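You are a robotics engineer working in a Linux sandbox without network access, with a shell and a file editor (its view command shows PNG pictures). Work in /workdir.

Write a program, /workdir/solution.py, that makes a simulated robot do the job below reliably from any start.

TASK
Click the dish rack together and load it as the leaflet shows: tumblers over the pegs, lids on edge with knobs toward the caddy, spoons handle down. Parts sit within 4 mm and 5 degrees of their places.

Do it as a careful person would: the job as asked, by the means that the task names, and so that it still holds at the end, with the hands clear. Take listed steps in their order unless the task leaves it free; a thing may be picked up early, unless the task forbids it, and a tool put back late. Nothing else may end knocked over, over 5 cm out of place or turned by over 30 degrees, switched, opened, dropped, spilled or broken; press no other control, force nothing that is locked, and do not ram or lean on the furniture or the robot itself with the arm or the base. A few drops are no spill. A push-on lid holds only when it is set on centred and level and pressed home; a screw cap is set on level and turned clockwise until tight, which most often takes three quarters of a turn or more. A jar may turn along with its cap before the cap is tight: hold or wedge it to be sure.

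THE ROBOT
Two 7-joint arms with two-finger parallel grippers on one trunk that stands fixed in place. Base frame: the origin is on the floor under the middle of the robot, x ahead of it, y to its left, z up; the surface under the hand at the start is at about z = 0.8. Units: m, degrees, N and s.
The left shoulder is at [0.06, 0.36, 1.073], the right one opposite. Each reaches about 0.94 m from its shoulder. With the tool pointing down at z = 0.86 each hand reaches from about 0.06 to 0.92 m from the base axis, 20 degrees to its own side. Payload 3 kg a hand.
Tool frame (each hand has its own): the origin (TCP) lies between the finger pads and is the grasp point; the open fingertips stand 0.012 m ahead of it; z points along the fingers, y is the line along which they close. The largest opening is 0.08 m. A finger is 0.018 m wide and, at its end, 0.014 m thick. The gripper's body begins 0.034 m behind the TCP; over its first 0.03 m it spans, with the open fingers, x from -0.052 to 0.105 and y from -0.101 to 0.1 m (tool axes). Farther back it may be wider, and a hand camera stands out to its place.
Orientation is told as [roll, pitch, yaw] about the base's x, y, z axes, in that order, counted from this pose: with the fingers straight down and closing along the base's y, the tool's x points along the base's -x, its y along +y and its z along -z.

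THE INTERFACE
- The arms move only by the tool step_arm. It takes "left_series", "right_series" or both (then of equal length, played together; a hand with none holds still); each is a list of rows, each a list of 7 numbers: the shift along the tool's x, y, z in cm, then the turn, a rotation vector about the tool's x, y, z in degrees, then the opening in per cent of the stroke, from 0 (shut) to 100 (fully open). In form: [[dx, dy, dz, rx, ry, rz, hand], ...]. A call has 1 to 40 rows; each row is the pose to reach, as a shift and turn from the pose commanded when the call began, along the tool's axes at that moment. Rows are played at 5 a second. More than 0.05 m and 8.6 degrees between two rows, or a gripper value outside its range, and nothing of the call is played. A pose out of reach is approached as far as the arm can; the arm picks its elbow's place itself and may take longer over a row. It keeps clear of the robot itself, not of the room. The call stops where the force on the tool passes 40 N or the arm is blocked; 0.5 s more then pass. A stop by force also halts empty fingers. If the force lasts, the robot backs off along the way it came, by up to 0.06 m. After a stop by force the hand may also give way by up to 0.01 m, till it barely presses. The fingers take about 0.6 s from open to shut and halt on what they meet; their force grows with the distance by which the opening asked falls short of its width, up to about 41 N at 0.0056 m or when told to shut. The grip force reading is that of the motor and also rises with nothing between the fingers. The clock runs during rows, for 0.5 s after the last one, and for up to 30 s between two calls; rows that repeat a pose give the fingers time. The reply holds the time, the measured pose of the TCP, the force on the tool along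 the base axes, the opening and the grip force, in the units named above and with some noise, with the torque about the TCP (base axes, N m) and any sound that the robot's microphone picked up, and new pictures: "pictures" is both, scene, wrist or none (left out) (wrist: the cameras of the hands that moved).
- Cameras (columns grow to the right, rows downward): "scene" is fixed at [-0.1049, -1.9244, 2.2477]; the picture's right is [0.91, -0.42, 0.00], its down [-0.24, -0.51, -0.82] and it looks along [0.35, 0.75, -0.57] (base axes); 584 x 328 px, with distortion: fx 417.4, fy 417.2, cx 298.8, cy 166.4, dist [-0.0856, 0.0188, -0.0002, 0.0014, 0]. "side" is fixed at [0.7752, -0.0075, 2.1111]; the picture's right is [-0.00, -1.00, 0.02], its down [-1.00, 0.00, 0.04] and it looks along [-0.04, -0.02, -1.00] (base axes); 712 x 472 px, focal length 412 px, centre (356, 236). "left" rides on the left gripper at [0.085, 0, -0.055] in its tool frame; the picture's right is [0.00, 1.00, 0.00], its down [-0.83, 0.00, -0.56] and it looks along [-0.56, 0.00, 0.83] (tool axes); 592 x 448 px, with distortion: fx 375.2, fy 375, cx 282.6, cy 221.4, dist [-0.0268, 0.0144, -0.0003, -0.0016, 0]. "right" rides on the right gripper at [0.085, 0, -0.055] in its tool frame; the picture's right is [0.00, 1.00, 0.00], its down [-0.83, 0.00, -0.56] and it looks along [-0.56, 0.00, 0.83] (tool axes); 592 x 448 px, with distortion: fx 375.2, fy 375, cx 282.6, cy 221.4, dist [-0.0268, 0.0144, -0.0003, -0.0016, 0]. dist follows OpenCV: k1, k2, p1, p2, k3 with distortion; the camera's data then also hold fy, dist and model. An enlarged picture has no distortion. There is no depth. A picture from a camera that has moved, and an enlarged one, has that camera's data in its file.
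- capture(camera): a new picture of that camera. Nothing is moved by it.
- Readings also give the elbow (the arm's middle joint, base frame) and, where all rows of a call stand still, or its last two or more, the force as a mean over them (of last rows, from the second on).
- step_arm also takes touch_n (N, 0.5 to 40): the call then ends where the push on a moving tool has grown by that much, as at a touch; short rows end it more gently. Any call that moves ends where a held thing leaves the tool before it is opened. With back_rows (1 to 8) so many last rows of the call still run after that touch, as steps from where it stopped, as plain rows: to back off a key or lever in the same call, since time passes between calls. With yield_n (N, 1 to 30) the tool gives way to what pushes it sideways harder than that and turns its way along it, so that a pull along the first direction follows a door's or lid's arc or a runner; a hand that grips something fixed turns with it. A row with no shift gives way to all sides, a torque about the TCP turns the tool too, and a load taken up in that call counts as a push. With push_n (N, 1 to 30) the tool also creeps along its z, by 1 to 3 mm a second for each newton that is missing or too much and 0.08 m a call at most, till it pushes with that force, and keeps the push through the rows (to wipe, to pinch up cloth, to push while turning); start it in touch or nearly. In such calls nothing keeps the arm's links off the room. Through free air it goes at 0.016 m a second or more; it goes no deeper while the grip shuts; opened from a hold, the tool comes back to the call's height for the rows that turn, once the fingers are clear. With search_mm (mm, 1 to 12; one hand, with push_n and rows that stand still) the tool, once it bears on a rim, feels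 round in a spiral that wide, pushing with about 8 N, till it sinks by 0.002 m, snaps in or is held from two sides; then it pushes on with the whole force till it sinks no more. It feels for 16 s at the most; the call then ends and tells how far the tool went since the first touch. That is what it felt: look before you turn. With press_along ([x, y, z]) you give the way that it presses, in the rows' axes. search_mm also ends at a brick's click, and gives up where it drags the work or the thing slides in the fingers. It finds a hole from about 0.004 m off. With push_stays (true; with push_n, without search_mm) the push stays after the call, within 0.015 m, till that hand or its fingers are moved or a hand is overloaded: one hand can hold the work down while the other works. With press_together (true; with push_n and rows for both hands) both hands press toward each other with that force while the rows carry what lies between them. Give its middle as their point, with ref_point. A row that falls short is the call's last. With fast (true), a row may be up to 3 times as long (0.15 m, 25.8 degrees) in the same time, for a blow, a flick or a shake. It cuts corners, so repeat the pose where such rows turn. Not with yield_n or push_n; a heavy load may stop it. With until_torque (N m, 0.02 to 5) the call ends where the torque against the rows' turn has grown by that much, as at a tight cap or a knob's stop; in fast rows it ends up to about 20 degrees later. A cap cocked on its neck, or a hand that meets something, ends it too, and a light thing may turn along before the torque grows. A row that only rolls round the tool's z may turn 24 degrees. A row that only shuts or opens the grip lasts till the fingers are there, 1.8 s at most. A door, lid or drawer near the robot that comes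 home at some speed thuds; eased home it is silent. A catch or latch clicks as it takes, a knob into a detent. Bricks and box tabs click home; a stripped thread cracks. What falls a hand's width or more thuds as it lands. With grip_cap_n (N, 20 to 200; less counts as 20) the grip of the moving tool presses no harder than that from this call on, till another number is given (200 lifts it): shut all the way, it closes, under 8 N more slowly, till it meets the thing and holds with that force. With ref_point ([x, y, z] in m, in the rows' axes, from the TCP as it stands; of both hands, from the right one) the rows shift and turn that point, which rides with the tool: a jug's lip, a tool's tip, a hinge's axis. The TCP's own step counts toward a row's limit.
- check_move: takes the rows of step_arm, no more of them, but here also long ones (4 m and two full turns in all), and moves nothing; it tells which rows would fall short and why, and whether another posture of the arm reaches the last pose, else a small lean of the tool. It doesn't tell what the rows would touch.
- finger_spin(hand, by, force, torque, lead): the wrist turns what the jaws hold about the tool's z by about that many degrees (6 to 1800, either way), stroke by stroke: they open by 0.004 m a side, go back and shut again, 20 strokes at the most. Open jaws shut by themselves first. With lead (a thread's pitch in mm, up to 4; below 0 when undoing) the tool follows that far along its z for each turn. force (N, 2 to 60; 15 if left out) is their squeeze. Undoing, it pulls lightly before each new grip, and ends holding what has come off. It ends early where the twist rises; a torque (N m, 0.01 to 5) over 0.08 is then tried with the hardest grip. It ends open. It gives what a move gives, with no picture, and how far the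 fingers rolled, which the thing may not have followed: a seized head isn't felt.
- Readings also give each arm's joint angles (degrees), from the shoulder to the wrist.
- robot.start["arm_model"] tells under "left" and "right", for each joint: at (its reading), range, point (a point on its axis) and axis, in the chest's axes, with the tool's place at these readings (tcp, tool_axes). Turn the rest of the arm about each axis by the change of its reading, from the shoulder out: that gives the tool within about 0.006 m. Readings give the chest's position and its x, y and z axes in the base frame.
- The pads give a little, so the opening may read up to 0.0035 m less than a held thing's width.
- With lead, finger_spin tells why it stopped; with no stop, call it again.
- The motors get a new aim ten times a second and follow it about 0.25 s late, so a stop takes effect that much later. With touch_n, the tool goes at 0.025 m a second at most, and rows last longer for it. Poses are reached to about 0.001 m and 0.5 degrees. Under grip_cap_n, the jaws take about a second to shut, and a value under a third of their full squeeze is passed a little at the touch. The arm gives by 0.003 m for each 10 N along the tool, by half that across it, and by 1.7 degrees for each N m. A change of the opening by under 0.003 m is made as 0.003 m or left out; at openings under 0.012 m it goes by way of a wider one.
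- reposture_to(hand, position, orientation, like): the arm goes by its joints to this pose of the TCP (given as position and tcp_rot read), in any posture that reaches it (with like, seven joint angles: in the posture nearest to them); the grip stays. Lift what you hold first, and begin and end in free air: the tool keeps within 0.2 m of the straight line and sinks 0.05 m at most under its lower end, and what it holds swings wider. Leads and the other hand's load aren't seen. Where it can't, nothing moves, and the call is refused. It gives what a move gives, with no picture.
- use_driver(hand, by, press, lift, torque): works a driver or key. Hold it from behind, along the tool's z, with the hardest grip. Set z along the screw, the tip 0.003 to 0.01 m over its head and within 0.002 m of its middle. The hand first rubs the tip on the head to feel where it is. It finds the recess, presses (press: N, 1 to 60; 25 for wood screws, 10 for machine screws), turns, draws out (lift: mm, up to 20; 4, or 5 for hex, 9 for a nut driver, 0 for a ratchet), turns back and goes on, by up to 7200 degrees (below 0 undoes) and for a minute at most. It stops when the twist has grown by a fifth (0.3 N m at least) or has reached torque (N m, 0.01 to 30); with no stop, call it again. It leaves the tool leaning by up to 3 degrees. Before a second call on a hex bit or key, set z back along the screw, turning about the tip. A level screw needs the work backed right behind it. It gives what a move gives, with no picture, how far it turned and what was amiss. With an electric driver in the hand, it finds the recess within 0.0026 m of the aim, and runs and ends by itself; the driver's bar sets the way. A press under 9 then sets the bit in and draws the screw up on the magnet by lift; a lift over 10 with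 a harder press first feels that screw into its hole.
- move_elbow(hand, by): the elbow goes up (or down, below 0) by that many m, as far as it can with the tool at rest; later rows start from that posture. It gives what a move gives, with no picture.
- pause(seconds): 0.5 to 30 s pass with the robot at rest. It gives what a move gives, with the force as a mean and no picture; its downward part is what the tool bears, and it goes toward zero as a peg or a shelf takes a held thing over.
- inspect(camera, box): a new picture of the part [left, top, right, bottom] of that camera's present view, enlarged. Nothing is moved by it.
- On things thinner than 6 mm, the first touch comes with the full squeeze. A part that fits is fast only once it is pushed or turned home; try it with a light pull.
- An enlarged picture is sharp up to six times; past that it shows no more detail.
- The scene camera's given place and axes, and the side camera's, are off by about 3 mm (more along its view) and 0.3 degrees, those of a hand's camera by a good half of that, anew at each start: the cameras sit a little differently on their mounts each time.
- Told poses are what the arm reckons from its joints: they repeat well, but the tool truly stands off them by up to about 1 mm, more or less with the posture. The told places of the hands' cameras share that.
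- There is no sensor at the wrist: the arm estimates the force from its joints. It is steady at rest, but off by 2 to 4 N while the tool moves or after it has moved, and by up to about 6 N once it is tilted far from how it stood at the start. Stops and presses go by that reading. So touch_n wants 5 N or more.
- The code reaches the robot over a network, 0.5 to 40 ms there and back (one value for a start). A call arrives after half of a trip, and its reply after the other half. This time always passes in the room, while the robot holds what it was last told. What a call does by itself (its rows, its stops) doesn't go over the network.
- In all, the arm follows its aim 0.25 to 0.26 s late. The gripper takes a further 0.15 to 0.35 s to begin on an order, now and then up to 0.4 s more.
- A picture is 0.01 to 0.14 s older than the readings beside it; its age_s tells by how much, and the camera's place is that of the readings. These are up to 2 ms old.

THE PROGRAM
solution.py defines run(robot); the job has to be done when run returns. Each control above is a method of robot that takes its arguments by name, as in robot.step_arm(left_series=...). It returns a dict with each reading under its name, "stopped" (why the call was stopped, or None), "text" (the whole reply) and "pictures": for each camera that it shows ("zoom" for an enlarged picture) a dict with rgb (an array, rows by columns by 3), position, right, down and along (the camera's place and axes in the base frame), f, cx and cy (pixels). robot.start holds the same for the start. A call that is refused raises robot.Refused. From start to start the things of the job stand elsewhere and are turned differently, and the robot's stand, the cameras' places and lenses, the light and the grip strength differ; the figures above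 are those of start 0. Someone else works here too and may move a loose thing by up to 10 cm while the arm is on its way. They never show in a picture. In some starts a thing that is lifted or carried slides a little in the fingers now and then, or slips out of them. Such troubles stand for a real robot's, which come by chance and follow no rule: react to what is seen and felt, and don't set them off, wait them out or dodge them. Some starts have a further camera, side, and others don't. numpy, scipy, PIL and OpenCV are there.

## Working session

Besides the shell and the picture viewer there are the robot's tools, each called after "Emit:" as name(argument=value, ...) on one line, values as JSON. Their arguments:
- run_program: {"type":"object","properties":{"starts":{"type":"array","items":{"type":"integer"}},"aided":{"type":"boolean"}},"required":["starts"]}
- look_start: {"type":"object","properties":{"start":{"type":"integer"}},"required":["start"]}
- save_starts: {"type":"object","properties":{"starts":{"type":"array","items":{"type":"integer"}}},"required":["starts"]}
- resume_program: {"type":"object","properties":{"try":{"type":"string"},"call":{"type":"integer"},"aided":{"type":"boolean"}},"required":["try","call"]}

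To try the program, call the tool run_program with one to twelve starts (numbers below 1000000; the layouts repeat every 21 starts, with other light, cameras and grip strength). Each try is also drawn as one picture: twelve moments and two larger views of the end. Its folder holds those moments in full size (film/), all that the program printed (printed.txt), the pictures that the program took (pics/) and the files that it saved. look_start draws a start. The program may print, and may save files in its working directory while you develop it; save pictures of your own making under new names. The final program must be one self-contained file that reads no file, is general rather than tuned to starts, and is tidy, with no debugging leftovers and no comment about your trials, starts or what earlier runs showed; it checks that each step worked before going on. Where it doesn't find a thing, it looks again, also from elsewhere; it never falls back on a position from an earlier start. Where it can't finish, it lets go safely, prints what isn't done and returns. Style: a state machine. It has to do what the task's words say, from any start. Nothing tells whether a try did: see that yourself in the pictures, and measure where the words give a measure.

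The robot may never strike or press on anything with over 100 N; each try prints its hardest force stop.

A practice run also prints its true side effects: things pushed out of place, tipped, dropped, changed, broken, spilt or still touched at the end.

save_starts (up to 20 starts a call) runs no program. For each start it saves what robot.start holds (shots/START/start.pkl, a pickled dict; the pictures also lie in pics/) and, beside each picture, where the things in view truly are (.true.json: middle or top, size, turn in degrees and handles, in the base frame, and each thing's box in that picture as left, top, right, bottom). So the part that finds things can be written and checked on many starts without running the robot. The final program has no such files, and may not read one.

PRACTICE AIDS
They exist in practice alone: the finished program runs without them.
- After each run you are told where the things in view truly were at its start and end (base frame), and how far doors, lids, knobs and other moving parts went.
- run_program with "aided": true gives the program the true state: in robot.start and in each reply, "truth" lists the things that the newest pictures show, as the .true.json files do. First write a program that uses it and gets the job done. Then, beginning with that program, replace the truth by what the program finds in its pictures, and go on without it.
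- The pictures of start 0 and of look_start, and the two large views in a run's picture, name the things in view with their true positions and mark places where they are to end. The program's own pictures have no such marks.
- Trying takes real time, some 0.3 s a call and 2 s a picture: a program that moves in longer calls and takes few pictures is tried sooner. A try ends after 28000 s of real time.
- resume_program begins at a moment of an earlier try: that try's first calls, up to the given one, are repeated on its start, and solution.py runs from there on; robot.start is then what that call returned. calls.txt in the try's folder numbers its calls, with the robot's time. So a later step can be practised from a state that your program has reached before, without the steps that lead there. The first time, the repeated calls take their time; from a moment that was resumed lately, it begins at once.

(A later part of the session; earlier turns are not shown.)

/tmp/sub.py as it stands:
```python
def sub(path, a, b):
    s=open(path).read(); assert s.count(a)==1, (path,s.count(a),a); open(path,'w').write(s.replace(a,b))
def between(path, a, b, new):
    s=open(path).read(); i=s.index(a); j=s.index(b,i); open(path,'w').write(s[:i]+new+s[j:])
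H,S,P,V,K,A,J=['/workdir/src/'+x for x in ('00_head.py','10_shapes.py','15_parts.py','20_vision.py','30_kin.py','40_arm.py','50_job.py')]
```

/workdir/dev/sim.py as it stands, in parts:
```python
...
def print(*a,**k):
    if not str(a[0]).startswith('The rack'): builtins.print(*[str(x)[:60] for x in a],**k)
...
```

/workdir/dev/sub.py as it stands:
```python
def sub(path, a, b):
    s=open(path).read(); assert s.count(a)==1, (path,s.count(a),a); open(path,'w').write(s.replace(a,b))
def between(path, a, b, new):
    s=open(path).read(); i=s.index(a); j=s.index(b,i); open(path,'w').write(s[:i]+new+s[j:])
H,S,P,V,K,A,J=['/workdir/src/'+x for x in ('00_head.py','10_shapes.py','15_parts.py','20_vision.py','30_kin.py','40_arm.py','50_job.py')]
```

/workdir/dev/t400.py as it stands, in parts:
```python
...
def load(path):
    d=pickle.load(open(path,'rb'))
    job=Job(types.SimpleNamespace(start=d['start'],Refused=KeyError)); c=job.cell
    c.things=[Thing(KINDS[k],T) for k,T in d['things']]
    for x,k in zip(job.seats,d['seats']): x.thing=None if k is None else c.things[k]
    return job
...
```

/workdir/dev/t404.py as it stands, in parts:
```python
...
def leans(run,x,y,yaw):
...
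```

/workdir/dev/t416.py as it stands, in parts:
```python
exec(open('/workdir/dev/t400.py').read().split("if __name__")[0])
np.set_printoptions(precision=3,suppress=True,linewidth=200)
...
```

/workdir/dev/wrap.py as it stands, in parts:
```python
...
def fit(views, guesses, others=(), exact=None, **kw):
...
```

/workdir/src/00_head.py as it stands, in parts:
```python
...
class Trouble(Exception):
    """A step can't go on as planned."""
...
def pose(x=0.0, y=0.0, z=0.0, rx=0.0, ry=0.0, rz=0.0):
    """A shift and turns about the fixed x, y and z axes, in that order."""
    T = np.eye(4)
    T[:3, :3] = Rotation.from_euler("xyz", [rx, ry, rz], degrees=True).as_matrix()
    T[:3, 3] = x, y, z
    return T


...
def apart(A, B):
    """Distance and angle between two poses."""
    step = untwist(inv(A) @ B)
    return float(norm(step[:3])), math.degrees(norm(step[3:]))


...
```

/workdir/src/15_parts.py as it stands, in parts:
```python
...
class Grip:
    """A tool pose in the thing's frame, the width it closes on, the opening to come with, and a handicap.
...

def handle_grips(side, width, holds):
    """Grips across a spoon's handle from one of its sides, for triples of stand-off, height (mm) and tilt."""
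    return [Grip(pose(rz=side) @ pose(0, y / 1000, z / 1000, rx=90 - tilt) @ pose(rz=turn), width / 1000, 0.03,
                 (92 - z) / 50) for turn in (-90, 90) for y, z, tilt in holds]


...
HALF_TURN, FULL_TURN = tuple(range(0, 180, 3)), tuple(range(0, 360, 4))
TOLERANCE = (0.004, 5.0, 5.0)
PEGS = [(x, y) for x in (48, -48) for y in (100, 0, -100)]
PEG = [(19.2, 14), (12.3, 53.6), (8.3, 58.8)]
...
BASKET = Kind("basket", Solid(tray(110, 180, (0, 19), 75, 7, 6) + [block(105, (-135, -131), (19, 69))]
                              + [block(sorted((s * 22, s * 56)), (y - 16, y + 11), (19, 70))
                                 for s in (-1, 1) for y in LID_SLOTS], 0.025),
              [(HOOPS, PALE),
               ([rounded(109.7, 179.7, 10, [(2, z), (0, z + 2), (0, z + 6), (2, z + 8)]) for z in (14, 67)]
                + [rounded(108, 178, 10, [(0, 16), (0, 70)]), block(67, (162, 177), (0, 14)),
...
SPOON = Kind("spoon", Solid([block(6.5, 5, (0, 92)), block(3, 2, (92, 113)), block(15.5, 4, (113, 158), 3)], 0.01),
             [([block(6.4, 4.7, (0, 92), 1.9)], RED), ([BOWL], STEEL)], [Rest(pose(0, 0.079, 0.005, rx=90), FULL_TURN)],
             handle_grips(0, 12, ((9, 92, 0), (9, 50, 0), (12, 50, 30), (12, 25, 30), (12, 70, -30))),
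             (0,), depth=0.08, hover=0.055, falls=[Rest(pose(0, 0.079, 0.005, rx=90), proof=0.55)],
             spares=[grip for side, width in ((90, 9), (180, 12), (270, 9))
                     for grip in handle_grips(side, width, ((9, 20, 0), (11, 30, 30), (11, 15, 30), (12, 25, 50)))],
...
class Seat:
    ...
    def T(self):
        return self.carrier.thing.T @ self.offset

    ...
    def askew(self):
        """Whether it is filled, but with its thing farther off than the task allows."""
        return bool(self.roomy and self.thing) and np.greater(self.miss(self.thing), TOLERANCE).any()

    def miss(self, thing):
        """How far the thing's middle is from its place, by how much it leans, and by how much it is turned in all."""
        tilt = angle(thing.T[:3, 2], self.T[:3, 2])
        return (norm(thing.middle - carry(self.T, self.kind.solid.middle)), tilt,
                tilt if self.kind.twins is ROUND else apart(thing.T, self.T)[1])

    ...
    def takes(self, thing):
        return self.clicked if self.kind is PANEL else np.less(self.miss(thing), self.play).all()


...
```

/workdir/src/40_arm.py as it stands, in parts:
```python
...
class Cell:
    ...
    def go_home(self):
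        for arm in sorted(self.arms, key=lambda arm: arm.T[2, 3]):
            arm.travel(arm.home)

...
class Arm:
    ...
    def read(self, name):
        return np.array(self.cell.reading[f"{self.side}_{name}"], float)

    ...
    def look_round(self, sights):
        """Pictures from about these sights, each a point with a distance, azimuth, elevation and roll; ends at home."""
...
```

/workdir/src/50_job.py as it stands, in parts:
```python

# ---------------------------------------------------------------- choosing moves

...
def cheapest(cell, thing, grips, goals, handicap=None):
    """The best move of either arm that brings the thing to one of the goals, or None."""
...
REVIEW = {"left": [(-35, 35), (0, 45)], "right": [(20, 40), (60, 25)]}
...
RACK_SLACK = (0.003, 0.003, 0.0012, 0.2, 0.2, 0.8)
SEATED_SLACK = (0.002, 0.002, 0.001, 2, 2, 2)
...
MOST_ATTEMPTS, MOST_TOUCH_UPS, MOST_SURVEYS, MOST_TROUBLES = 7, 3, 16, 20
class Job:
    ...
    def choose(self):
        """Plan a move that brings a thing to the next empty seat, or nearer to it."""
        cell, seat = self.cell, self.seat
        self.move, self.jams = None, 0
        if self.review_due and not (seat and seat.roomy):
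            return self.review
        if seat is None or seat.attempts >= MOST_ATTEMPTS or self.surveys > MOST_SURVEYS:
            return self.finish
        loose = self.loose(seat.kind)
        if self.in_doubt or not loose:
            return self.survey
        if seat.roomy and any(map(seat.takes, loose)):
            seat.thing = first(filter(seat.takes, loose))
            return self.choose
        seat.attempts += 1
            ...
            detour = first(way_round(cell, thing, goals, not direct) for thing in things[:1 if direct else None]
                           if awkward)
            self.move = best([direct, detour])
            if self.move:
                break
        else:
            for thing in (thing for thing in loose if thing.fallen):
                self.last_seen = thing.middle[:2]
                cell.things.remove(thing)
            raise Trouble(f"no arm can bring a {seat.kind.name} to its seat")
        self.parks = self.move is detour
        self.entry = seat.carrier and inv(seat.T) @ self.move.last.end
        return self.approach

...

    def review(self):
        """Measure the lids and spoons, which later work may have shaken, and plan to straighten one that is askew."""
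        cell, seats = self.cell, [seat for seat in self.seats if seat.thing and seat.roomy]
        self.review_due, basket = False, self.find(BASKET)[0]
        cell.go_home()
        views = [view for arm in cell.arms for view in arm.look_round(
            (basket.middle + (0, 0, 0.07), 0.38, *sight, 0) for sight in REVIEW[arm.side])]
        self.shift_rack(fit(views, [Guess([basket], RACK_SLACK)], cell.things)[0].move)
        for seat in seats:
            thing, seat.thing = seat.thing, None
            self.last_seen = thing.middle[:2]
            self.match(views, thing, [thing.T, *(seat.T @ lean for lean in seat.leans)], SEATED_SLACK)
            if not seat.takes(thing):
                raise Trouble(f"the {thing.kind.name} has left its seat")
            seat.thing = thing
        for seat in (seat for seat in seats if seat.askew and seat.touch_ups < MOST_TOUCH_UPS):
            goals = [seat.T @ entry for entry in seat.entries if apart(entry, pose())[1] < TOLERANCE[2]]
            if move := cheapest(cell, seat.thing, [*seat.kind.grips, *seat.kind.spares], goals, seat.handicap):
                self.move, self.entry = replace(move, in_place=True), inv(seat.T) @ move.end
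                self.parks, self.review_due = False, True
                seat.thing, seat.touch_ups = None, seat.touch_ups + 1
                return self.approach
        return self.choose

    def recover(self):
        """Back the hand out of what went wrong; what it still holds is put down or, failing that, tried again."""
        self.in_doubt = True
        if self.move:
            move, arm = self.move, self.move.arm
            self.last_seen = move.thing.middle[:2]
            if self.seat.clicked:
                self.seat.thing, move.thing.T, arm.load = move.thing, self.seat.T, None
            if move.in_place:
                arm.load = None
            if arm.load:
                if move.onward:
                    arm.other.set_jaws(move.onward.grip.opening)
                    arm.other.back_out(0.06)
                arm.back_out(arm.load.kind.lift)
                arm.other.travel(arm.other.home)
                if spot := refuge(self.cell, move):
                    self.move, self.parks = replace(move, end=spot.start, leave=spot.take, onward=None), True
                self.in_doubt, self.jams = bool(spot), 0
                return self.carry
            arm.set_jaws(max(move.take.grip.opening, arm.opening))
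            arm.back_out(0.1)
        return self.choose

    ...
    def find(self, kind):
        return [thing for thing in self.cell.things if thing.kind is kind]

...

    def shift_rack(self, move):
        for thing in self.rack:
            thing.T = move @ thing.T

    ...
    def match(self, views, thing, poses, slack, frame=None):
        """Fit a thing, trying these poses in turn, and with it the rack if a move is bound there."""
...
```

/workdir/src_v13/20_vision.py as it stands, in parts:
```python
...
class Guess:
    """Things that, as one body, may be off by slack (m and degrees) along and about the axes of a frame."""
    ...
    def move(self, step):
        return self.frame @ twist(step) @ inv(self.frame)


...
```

Emit:
run_program(starts=[342,344,345,346], aided=true)

```text
start 342: the program ran to its end; ended at 1086 s after 677 calls; force stops 0; side effects: none; picture: runs/061_start342/film.png
truly, at the start (base frame, m): rack base middle [0.884, -0.117, 0.829], turned 109.0 degrees; small tumbler middle [0.457, -0.474, 0.844], turned -91.0 degrees; small tumbler middle [0.455, -0.579, 0.844], turned -91.0 degrees; small tumbler middle [0.453, -0.684, 0.844], turned -91.0 degrees; small tumbler middle [0.552, -0.476, 0.844], turned -91.0 degrees; small tumbler middle [0.55, -0.581, 0.844], turned -91.0 degrees; small tumbler middle [0.548, -0.686, 0.844], turned -91.0 degrees; rack basket middle [0.906, 0.239, 0.837], turned 75.0 degrees; large washed lid middle [0.846, -0.497, 0.823], turned -91.0 degrees; large washed lid middle [0.856, -0.677, 0.823], turned 84.0 degrees; small washed lid middle [0.676, -0.499, 0.823], turned -91.0 degrees; small washed lid middle [0.656, -0.692, 0.823], turned -94.0 degrees; spoon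 caddy middle [0.527, 0.317, 0.842], turned 164.0 degrees; red-handled spoon middle [0.538, -0.071, 0.805], turned 94.0 degrees; red-handled spoon middle [0.547, -0.143, 0.805], turned 85.0 degrees; red-handled spoon middle [0.509, -0.21, 0.805], turned 89.0 degrees
truly, at the end (base frame, m): rack base middle [0.761, -0.108, 0.829], turned 0.0 degrees; small tumbler middle [0.457, -0.474, 0.844], turned -91.0 degrees; small tumbler middle [0.455, -0.579, 0.844], turned -91.0 degrees; small tumbler middle [0.453, -0.684, 0.844], turned -91.0 degrees; small tumbler middle [0.552, -0.476, 0.844], turned -91.0 degrees; small tumbler middle [0.55, -0.581, 0.844], turned -91.0 degrees; small tumbler middle [0.548, -0.686, 0.844], turned -91.0 degrees; rack basket middle [0.762, -0.108, 0.979], turned 179.0 degrees; large washed lid middle [0.763, 0.017, 1.04], turned 179.0 degrees; large washed lid middle [0.762, -0.053, 1.04], turned -1.0 degrees; small washed lid middle [0.762, -0.123, 1.023], turned 176.0 degrees; small washed lid middle [0.761, -0.193, 1.023], turned 178.0 degrees; spoon caddy middle [0.76, -0.264, 1.003], turned 179.0 degrees; red-handled spoon middle [0.72, -0.255, 1.045], turned 179.0 degrees; red-handled spoon middle [0.838, -0.273, 1.045], turned 179.0 degrees; red-handled spoon middle [0.758, -0.272, 1.045], turned 179.0 degrees
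survey 1 missing []
#242 lid 4 approach: the small lid is no longer where it was
survey 2 missing []
REVIEW l1 2.9/1.2/1.2 l2 2.0/0.8/0.8 l3 2.0/1.7/1.7 l4 1.6/0.9/0.9 | true 91 91 92 91
#458 spoon 5 choose: no arm can bring a spoon to its seat
survey 3 missing []
#494 spoon 5 choose: no arm can bring a spoon to its seat
survey 4 missing []
#528 spoon 5 choose: no arm can bring a spoon to its seat
survey 5 missing []
#564 spoon 5 choose: no arm can bring a spoon to its seat
survey 6 missing []
#599 spoon 5 choose: no arm can bring a spoon to its seat
survey 7 missing []
#634 spoon 5 choose: no arm can bring a spoon to its seat
survey 8 missing []
#670 spoon 5 choose: no arm can bring a spoon to its seat
END 763 17 1040 91; 762 -53 1040 91; 762 -123 1023 92; 761 -193 1023 91; 838 -273 1045 7; 758 -272 1045 7; 720 -255 1045 6;
Not done: tumbler 1, tumbler 2, tumbler 3, tumbler 4, tumbler 5, tumbler 6, spoon 1 (in, but askew), spoon 3 (in, but askew), spoon 4 (in, but askew), spoon 5
calls 675 sim 1086.1 real 1252

start 344: the program ran to its end; ended at 1017 s after 677 calls; force stops 0; side effects: none; picture: runs/061_start344/film.png
truly, at the start (base frame, m): rack base middle [0.725, -0.098, 0.829], turned -180.0 degrees; small tumbler middle [0.466, -0.378, 0.844], turned -92.0 degrees; small tumbler middle [0.463, -0.483, 0.844], turned -92.0 degrees; small tumbler middle [0.46, -0.588, 0.844], turned -92.0 degrees; small tumbler middle [0.561, -0.381, 0.844], turned -92.0 degrees; small tumbler middle [0.558, -0.486, 0.844], turned -92.0 degrees; small tumbler middle [0.555, -0.591, 0.844], turned -92.0 degrees; rack basket middle [0.814, 0.363, 0.837], turned 162.0 degrees; large washed lid middle [0.855, -0.404, 0.823], turned -92.0 degrees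; large washed lid middle [0.85, -0.589, 0.823], turned -92.0 degrees; small washed lid middle [0.697, -0.371, 0.823], turned -7.0 degrees; small washed lid middle [0.68, -0.569, 0.823], turned -92.0 degrees; spoon caddy middle [0.565, 0.466, 0.842], turned -66.0 degrees; red-handled spoon middle [0.509, 0.036, 0.805], turned 82.0 degrees; red-handled spoon middle [0.509, -0.032, 0.805], turned 94.0 degrees; red-handled spoon middle [0.504, -0.105, 0.805], turned 93.0 degrees
truly, at the end (base frame, m): rack base middle [0.761, -0.09, 0.829], turned -180.0 degrees; small tumbler middle [0.466, -0.378, 0.844], turned -92.0 degrees; small tumbler middle [0.463, -0.483, 0.844], turned -92.0 degrees; small tumbler middle [0.46, -0.588, 0.844], turned -92.0 degrees; small tumbler middle [0.561, -0.381, 0.844], turned -92.0 degrees; small tumbler middle [0.558, -0.486, 0.844], turned -92.0 degrees; small tumbler middle [0.555, -0.591, 0.844], turned -92.0 degrees; rack basket middle [0.762, -0.09, 0.979], turned -180.0 degrees; large washed lid middle [0.761, 0.035, 1.04], turned 180.0 degrees; large washed lid middle [0.762, -0.036, 1.04], turned 179.0 degrees; small washed lid middle [0.762, -0.105, 1.022], turned 176.0 degrees; small washed lid middle [0.762, -0.174, 1.023], turned 163.0 degrees; spoon caddy middle [0.762, -0.246, 1.003], turned -180.0 degrees; red-handled spoon middle [0.722, -0.254, 1.045], turned -180.0 degrees; red-handled spoon middle [0.769, -0.254, 1.045], turned -179.0 degrees; red-handled spoon middle [0.809, -0.246, 1.045], turned -180.0 degrees
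survey 1 missing []
#257 lid 3 l5/5 [762.6 -103.1 1021.3] [762.5 -84.4 1022.2]
REVIEW l1 3.4/1.9/1.9 l2 2.7/1.4/1.4 l3*2.1/6.2/6.2 l4 0.4/0.7/0.7 | true 91 91 87 95 44 90
REVIEW l1 2.5/1.2/1.2 l2 2.7/1.5/1.5 l3 1.7/2.7/2.7 l4 0.9/0.4/0.4 | true 91 92 87 93 44 91
#456 spoon 5 choose: no arm can bring a spoon to its seat
survey 2 missing []
#492 spoon 5 choose: no arm can bring a spoon to its seat
survey 3 missing []
#530 spoon 5 choose: no arm can bring a spoon to its seat
survey 4 missing []
#564 spoon 5 choose: no arm can bring a spoon to its seat
survey 5 missing []
#599 spoon 5 choose: no arm can bring a spoon to its seat
survey 6 missing []
#637 spoon 5 choose: no arm can bring a spoon to its seat
survey 7 missing []
#671 spoon 5 choose: no arm can bring a spoon to its seat
END 761 35 1040 91; 762 -36 1040 92; 699 -370 1026 87; 762 -105 1022 93; 722 -371 995 44; 762 -174 1023 91; 809 -246 1045 5; 769 -254 1045 7; 722 -254 1045 5;
Not done: tumbler 1, tumbler 2, tumbler 3, tumbler 4, tumbler 5, tumbler 6, spoon 1 (in, but askew), spoon 3 (in, but askew), spoon 4 (in, but askew), spoon 5
calls 676 sim 1017.0 real 1147

start 345: the program ran to its end; ended at 967 s after 585 calls; force stops 0; side effects: none; picture: runs/061_start345/film.png
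truly, at the start (base frame, m): rack base middle [0.801, -0.079, 0.829], turned 174.0 degrees; small tumbler middle [0.472, -0.402, 0.844], turned -88.0 degrees; small tumbler middle [0.474, -0.507, 0.844], turned -88.0 degrees; small tumbler middle [0.477, -0.612, 0.844], turned -88.0 degrees; small tumbler middle [0.566, -0.4, 0.844], turned -88.0 degrees; small tumbler middle [0.569, -0.505, 0.844], turned -88.0 degrees; small tumbler middle [0.572, -0.61, 0.844], turned -88.0 degrees; rack basket middle [0.89, 0.345, 0.837], turned -179.0 degrees; large washed lid middle [0.862, -0.407, 0.823], turned -88.0 degrees; large washed lid middle [0.869, -0.666, 0.823], turned -179.0 degrees; small washed lid middle [0.692, -0.381, 0.823], turned -178.0 degrees; small washed lid middle [0.696, -0.581, 0.823], turned -88.0 degrees; spoon caddy middle [0.593, 0.481, 0.842], turned -138.0 degrees; red-handled spoon middle [0.562, 0.023, 0.805], turned 82.0 degrees; red-handled spoon middle [0.52, -0.039, 0.805], turned 88.0 degrees; red-handled spoon middle [0.491, -0.099, 0.805], turned 86.0 degrees
truly, at the end (base frame, m): rack base middle [0.77, -0.09, 0.829], turned 176.0 degrees; small tumbler middle [0.472, -0.402, 0.844], turned -88.0 degrees; small tumbler middle [0.474, -0.507, 0.844], turned -88.0 degrees; small tumbler middle [0.477, -0.612, 0.844], turned -88.0 degrees; small tumbler middle [0.566, -0.4, 0.844], turned -88.0 degrees; small tumbler middle [0.569, -0.505, 0.844], turned -88.0 degrees; small tumbler middle [0.572, -0.61, 0.844], turned -88.0 degrees; rack basket middle [0.77, -0.091, 0.979], turned 177.0 degrees; large washed lid middle [0.777, 0.033, 1.04], turned 176.0 degrees; large washed lid middle [0.773, -0.036, 1.04], turned 179.0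 degrees; small washed lid middle [0.769, -0.106, 1.023], turned 179.0 degrees; small washed lid middle [0.765, -0.175, 1.023], turned 21.0 degrees; spoon caddy middle [0.762, -0.247, 1.003], turned 177.0 degrees; red-handled spoon middle [0.683, -0.234, 1.045], turned 177.0 degrees; red-handled spoon middle [0.722, -0.253, 1.045], turned 177.0 degrees; red-handled spoon middle [0.762, -0.245, 1.045], turned 177.0 degrees
survey 1 missing []
REVIEW l1 3.8/3.4/3.4 l2 3.7/3.8/3.8 l3 1.5/1.6/1.6 l4 1.0/1.2/1.2 | true 94 94 92 44 91
#295 jam caddy
#467 lid 1 l4/3 [779.0 33.5 1039.0] [779.9 55.8 1040.7]
REVIEW l1*4.8/4.7/4.7 l2 4.0/3.9/3.9 l3 1.7/1.7/1.7 l4 1.2/1.3/1.3 s1 0.7/0.5/0.8 s2 7.1/5.3/5.3 s3 1.2/0.2/0.4 s4 8.7/7.6/7.6 s5 7.7/5.2/5.2 | true 94 94 92 44 91 0 8 5
#502 lid 2 l4/3 [774.0 -36.5 1038.9] [775.2 -14.8 1040.2]
REVIEW l1 3.4/2.4/2.4 l2*4.1/4.3/4.3 l3 1.9/1.6/1.6 l4 1.5/1.2/1.2 s1 1.1/0.8/1.1 s2 7.0/5.3/5.3 s3 1.4/0.2/0.5 s4 8.8/7.4/7.4 s5 7.8/5.2/5.2 | true 91 94 92 44 91 0 8 5
#540 spoon 2 r0/5 [804.4 -240.8 1044.9] [804.0 -247.9 967.3]
REVIEW l1 3.5/2.4/2.4 l2 2.0/1.3/1.3 l3 1.7/1.7/1.7 l4 1.7/1.1/1.1 s1 1.2/1.1/1.4 s2*7.1/5.5/5.5 s3 1.2/0.5/0.7 s4 8.9/7.3/7.3 s5 7.9/5.2/5.2 | true 92 91 92 44 91 0 8 5
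REVIEW l1 3.6/2.4/2.4 l2 2.2/1.3/1.3 l3 1.8/1.9/1.9 l4 1.9/1.2/1.2 s1 1.2/1.3/1.4 s2 1.9/0.7/1.0 s3 1.2/0.5/0.9 s4 9.0/7.5/7.6 s5 7.8/5.2/5.2 | true 92 91 92 44 91 0 8 5
END 777 33 1040 92; 773 -36 1040 91; 769 -106 1023 92; 730 -379 994 44; 765 -175 1023 91; 762 -245 1045 0; 722 -253 1045 8; 683 -234 1045 5;
Not done: tumbler 1, tumbler 2, tumbler 3, tumbler 4, tumbler 5, tumbler 6, spoon 4 (in, but askew), spoon 5 (in, but askew)
calls 582 sim 966.9 real 1237

start 346: the program ran to its end; ended at 947 s after 598 calls; force stops 0; side effects: none; picture: runs/061_start346/film.png
truly, at the start (base frame, m): rack base middle [0.833, -0.039, 0.829], turned -104.0 degrees; small tumbler middle [0.45, -0.441, 0.844], turned -90.0 degrees; small tumbler middle [0.451, -0.546, 0.844], turned -90.0 degrees; small tumbler middle [0.452, -0.651, 0.844], turned -90.0 degrees; small tumbler middle [0.545, -0.44, 0.844], turned -90.0 degrees; small tumbler middle [0.546, -0.545, 0.844], turned -90.0 degrees; small tumbler middle [0.547, -0.65, 0.844], turned -90.0 degrees; rack basket middle [0.845, 0.35, 0.837], turned -176.0 degrees; large washed lid middle [0.86, -0.335, 0.822], turned -86.0 degrees; large washed lid middle [0.842, -0.637, 0.823], turned -90.0 degrees; small washed lid middle [0.7, -0.362, 0.823], turned 1.0 degrees; small washed lid middle [0.672, -0.624, 0.823], turned -90.0 degrees; spoon caddy middle [0.543, 0.402, 0.842], turned 81.0 degrees; red-handled spoon middle [0.509, 0.029, 0.805], turned 94.0 degrees; red-handled spoon middle [0.523, -0.045, 0.805], turned 95.0 degrees; red-handled spoon middle [0.525, -0.11, 0.805], turned 84.0 degrees
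truly, at the end (base frame, m): rack base middle [0.76, -0.061, 0.829], turned -176.0 degrees; small tumbler middle [0.45, -0.441, 0.844], turned -90.0 degrees; small tumbler middle [0.451, -0.546, 0.844], turned -90.0 degrees; small tumbler middle [0.452, -0.651, 0.844], turned -90.0 degrees; small tumbler middle [0.545, -0.44, 0.844], turned -90.0 degrees; small tumbler middle [0.546, -0.545, 0.844], turned -90.0 degrees; small tumbler middle [0.547, -0.65, 0.844], turned -90.0 degrees; rack basket middle [0.76, -0.062, 0.979], turned -176.0 degrees; large washed lid middle [0.752, 0.062, 1.04], turned -175.0 degrees; large washed lid middle [0.756, -0.008, 1.04], turned -178.0 degrees; small washed lid middle [0.761, -0.076, 1.023], turned 12.0 degrees; small washed lid middle [0.766, -0.146, 1.023], turned 6.0 degrees; spoon caddy middle [0.77, -0.217, 1.003], turned 4.0 degrees; red-handled spoon middle [0.509, 0.029, 0.805], turned 94.0 degrees; red-handled spoon middle [0.523, -0.045, 0.805], turned 95.0 degrees; red-handled spoon middle [0.525, -0.11, 0.805], turned 84.0 degrees
survey 1 missing ['panel']
survey 2 missing []
#167 jam basket
REVIEW l1 3.8/2.4/2.4 l2 2.3/1.4/1.4 l3 0.7/0.5/0.5 l4 1.0/0.7/0.7 | true 92 91 88 90 90
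#378 spoon 3 choose: no arm can bring a spoon to its seat
survey 3 missing []
#418 spoon 3 choose: no arm can bring a spoon to its seat
survey 4 missing []
#452 spoon 3 choose: no arm can bring a spoon to its seat
survey 5 missing []
#486 spoon 3 choose: no arm can bring a spoon to its seat
survey 6 missing []
#525 spoon 3 choose: no arm can bring a spoon to its seat
survey 7 missing []
#559 spoon 3 choose: no arm can bring a spoon to its seat
survey 8 missing []
#593 spoon 3 choose: no arm can bring a spoon to its seat
END 752 62 1040 92; 756 -8 1040 91; 700 -362 982 88; 761 -76 1023 90; 766 -146 1023 90;
Not done: tumbler 1, tumbler 2, tumbler 3, tumbler 4, tumbler 5, tumbler 6, spoon 2 (in, but askew), spoon 3, spoon 4, spoon 5
calls 598 sim 947.5 real 1087
```

```bash
cd /workdir && cat dev/t400.py; python - <<'E'
exec(open('/workdir/dev/sub.py').read())
sub(P,'''def handle_grips(side, width, holds):
    """Grips across a spoon's handle from one of its sides, for triples of stand-off, height (mm) and tilt."""
    return [Grip(pose(rz=side) @ pose(0, y / 1000, z / 1000, rx=90 - tilt) @ pose(rz=turn), width / 1000, 0.03,
                 (92 - z) / 50) for turn in (-90, 90) for y, z, tilt in holds]
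''','''def handle_grips(side, width, holds, opening=30):
    """Grips across a spoon's handle from one of its sides, for triples of stand-off, height (mm) and tilt."""
    return [Grip(pose(rz=side) @ pose(0, y / 1000, z / 1000, rx=90 - tilt) @ pose(rz=turn), width / 1000,
                 opening / 1000, (92 - z) / 50 + (30 - opening) / 4) for turn in (-90, 90) for y, z, tilt in holds]
''')
sub(P,'''(12, 25, 30), (12, 70, -30))),
''','''(12, 25, 30), (12, 70, -30)))
             + handle_grips(0, 12, [(9, 92, 0)], opening=18),
''')
sub(P,'''TOLERANCE = (0.004, 5.0, 5.0)
''','''SQUARE = (0.005, 4.0, 5.0)
''')
sub(P,'''        """Whether it is filled, but with its thing farther off than the task allows."""
        return bool(self.roomy and self.thing) and np.greater(self.miss(self.thing), TOLERANCE).any()''','''        """Whether a thing stands in it, but not squarely."""
        return bool(self.roomy and self.thing) and np.greater(self.miss(self.thing), SQUARE).any()''')
sub(J,'''        """Plan a move that brings a thing to the next empty seat, or nearer to it."""
        cell, seat = self.cell, self.seat
        self.move, self.jams = None, 0
        if self.review_due and not (seat and seat.roomy):
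            return self.review
''','''        """Plan a move that straightens a thing in its seat, or brings one to the next empty seat or nearer to it."""
        cell, seat = self.cell, self.seat
        self.move, self.jams = None, 0
        if not self.in_doubt and self.plan_touch_up():
            return self.approach
        if self.review_due and not (seat and seat.roomy):
            return self.review
''')
sub(J,'''                cell.things.remove(thing)
            raise''','''                cell.things.remove(thing)
            for yielding in (other for other in self.seats if other.askew):
                yielding.thing.T = yielding.T
            raise''')
between(J,'''    def review(self):''','''    def recover(self):''','''    def review(self):
        """Measure the lids and spoons again, as later work may have shaken them."""
        cell, basket = self.cell, self.find(BASKET)[0]
        self.review_due = False
        cell.go_home()
        views = [view for arm in cell.arms for view in arm.look_round(
            [(basket.middle + (0, 0, 0.07), 0.38, *sight, 0) for sight in REVIEW[arm.side]])]
        if not views:
            raise Trouble("no hand can look at the rack")
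        self.shift_rack(fit(views, [Guess([basket], RACK_SLACK)], cell.things, views[0])[0].move)
        for seat in (seat for seat in self.seats if seat.roomy and seat.thing):
            thing, seat.thing, self.last_seen = seat.thing, None, seat.T[:2, 3]
            self.match(views, thing, [thing.T, *(seat.T @ lean for lean in seat.leans)], SEATED_SLACK)
            if not seat.takes(thing):
                raise Trouble(f"the {thing.kind.name} has left its seat")
            seat.thing = thing
        return self.choose

''')
sub(J,'''    def shift_rack(self, move):''','''    def plan_touch_up(self):
        """Plan to straighten the first thing that stands askew and can be gripped there; tell whether there is one."""
        for seat in itertools.takewhile(lambda seat: seat.thing, self.seats):
            if seat.askew and seat.touch_ups < MOST_TOUCH_UPS:
                goals = [seat.T @ entry for entry in seat.entries if apart(entry, pose())[1] < SQUARE[2]]
                if move := cheapest(self.cell, seat.thing, [*seat.kind.grips, *seat.kind.spares], goals, seat.handicap):
                    self.move, self.entry = replace(move, in_place=True), inv(seat.T) @ move.end
                    self.parks, self.review_due = False, True
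                    seat.thing, seat.touch_ups = None, seat.touch_ups + 1
                    return True
        return False

    def shift_rack(self, move):''')
E
awk 'length>120{print FILENAME": "FNR}' src/*.py; ls runs/061_start34?/rec/state* | tr '\n' ' '
```

```text
import glob, pickle, types, sys, time
exec(''.join(open(p).read() for p in sorted(glob.glob('/workdir/src/*.py'))))
KINDS={k.name:k for k in list(globals().values()) if isinstance(k,Kind)}
def load(path):
    d=pickle.load(open(path,'rb'))
    job=Job(types.SimpleNamespace(start=d['start'],Refused=KeyError)); c=job.cell
    c.things=[Thing(KINDS[k],T) for k,T in d['things']]
    for x,k in zip(job.seats,d['seats']): x.thing=None if k is None else c.things[k]
    return job
if __name__=='__main__':
    job=load('runs/044_start7/rec/state0130.pkl'); c=job.cell
    seat=job.seats[9]; th=job.find(BASKET)[0]
    t=time.time(); m=by_way_of_hand(c,th,[seat.T@e for e in seat.entries]); print(time.time()-t)
    if m:
        print(m.cost,m.end[:3,3], m.grip.T[:3,3], m.onward.grip.T[:3,3])
        g,o=m.arm,m.onward.arm
        c.reading=dict(c.reading); c.reading[g.side+'_joint angles']=m.leave.q_loaded; c.reading[g.side+'_grip_width']=0.005
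        th.T=m.end
        for q in (m.onward.take.q_empty,m.onward.take.q_loaded):
            ce,r=o.body(q)
            print('gap',o.gaps(q), 'things',c.gaps(ce,r), 'other', (cdist(ce[0],g.body(g.q)[0][0])-r[:,None]-g.body(g.q)[1]).min())
runs/061_start342/rec/state0030.pkl runs/061_start342/rec/state0049.pkl runs/061_start342/rec/state0081.pkl runs/061_start342/rec/state0116.pkl runs/061_start342/rec/state0135.pkl runs/061_start342/rec/state0159.pkl runs/061_start342/rec/state0183.pkl runs/061_start342/rec/state0209.pkl runs/061_start342/rec/state0236.pkl runs/061_start342/rec/state0244.pkl runs/061_start342/rec/state0278.pkl runs/061_start342/rec/state0303.pkl runs/061_start342/rec/state0317.pkl runs/061_start342/rec/state0344.pkl runs/061_start342/rec/state0371.pkl runs/061_start342/rec/state0399.pkl runs/061_start342/rec/state0428.pkl runs/061_start342/rec/state0458.pkl runs/061_start342/rec/state0494.pkl runs/061_start342/rec/state0528.pkl runs/061_start342/rec/state0564.pkl runs/061_start342/rec/state0599.pkl runs/061_start342/rec/state0634.pkl runs/061_start342/rec/state0670.pkl runs/061_start344/rec/state0030.pkl runs/061_start344/rec/state0047.pkl runs/061_start344/rec/state0079.pkl runs/061_start344/rec/state0112.pkl runs/061_start344/rec/state0136.pkl runs/061_start344/rec/state0163.pkl runs/061_start344/rec/state0189.pkl runs/061_start344/rec/state0217.pkl runs/061_start344/rec/state0243.pkl runs/061_start344/rec/state0282.pkl runs/061_start344/rec/state0297.pkl runs/061_start344/rec/state0314.pkl runs/061_start344/rec/state0342.pkl runs/061_start344/rec/state0369.pkl runs/061_start344/rec/state0398.pkl runs/061_start344/rec/state0427.pkl runs/061_start344/rec/state0456.pkl runs/061_start344/rec/state0492.pkl runs/061_start344/rec/state0530.pkl runs/061_start344/rec/state0564.pkl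 runs/061_start344/rec/state0599.pkl runs/061_start344/rec/state0637.pkl runs/061_start344/rec/state0671.pkl runs/061_start345/rec/state0030.pkl runs/061_start345/rec/state0048.pkl runs/061_start345/rec/state0080.pkl runs/061_start345/rec/state0113.pkl runs/061_start345/rec/state0137.pkl runs/061_start345/rec/state0162.pkl runs/061_start345/rec/state0188.pkl runs/061_start345/rec/state0214.pkl runs/061_start345/rec/state0240.pkl runs/061_start345/rec/state0254.pkl runs/061_start345/rec/state0272.pkl runs/061_start345/rec/state0308.pkl runs/061_start345/rec/state0335.pkl runs/061_start345/rec/state0364.pkl runs/061_start345/rec/state0393.pkl runs/061_start345/rec/state0423.pkl runs/061_start345/rec/state0453.pkl runs/061_start345/rec/state0488.pkl runs/061_start345/rec/state0526.pkl runs/061_start345/rec/state0562.pkl runs/061_start345/rec/state0577.pkl runs/061_start346/rec/state0060.pkl runs/061_start346/rec/state0081.pkl runs/061_start346/rec/state0114.pkl runs/061_start346/rec/state0147.pkl runs/061_start346/rec/state0179.pkl runs/061_start346/rec/state0205.pkl runs/061_start346/rec/state0231.pkl runs/061_start346/rec/state0258.pkl runs/061_start346/rec/state0283.pkl runs/061_start346/rec/state0297.pkl runs/061_start346/rec/state0323.pkl runs/061_start346/rec/state0349.pkl runs/061_start346/rec/state0378.pkl runs/061_start346/rec/state0418.pkl runs/061_start346/rec/state0452.pkl runs/061_start346/rec/state0486.pkl runs/061_start346/rec/state0525.pkl runs/061_start346/rec/state0559.pkl runs/061_start346/rec/state0593.pkl 
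```

```bash
cd /workdir && cat > dev/t426.py <<'E'
exec(open('/workdir/dev/t400.py').read().split("if __name__")[0])
path=sys.argv[1]
job=load(path); c=job.cell; seats=job.seats[:3]+job.seats[9:]; job.seats=seats
for s in seats:
    if s.roomy: s.thing.T=s.T
def attempt(seat):
    th=seat.thing; seat.touch_ups=0
    for o in seats:
        if o is not seat: o.touch_ups=9
    ok=job.plan_touch_up(); seat.thing=th
    if not ok: return '--------' if seat.askew else 'square  '
    m=job.move; return '%s%2d/%4.1f'%(m.arm.side[0],[g is m.grip for g in [*th.kind.grips,*th.kind.spares]].index(True),m.cost)
L=[(5.2,0),(-5.2,0),(0,5),(0,-5),(5.2,5),(5.2,-5),(-5.2,5),(-5.2,-5)]
for s in seats:
    if not s.roomy: continue
    out=[]; t=time.time()
    for lean in ([pose(rx=a,ry=b) for a,b in L]+[pose(rz=30),pose(rz=90),pose(rz=180)] if s.kind is SPOON else s.leans[1:]):
        s.thing.T=s.T@lean; out.append(attempt(s))
    s.thing.T=s.T; print(s.name,*out,'%.1fs'%((time.time()-t)/len(out)))
s,a,b=seats[-3],seats[-4],seats[-2]
for ra,rb in ((-5,0),(-5,5),(5,5)):
    a.thing.T,b.thing.T=a.T@pose(ry=-ra),b.T@pose(ry=-rb); out=[]
    for lean in [pose(rx=x,ry=y) for x,y in L]:
        s.thing.T=s.T@lean; out.append(attempt(s))
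    print('neighbours',ra,rb,*out)
E
python dev/t426.py runs/061_start345/rec/state0577.pkl
```

```text
lid 1 l 4/ 2.7 l 4/ 2.6 l 4/ 2.6 l 4/ 2.7 0.2s
lid 2 r 4/ 2.7 l 4/ 2.8 l 4/ 2.7 r 4/ 2.8 0.2s
lid 3 l 5/ 5.4 r 5/ 6.6 l 5/ 4.9 -------- 0.2s
lid 4 -------- -------- -------- -------- 0.1s
spoon 1 r 0/ 5.6 r 0/ 6.2 -------- -------- -------- -------- -------- -------- -------- -------- -------- 0.0s
spoon 2 r 0/ 4.6 r 0/ 5.1 -------- -------- -------- -------- -------- -------- -------- -------- -------- 0.0s
spoon 3 r 0/ 4.4 r 0/ 4.9 -------- -------- -------- -------- -------- -------- -------- -------- -------- 0.0s
spoon 4 r 0/ 4.3 r 0/ 4.8 -------- -------- -------- -------- -------- -------- -------- -------- -------- 0.0s
spoon 5 r 0/ 4.3 r 0/ 4.8 -------- -------- -------- -------- -------- -------- -------- -------- -------- 0.0s
neighbours -5 0 -------- -------- -------- -------- -------- -------- -------- --------
neighbours -5 5 -------- -------- -------- -------- -------- -------- -------- --------
neighbours 5 5 -------- -------- -------- -------- -------- -------- -------- --------
```

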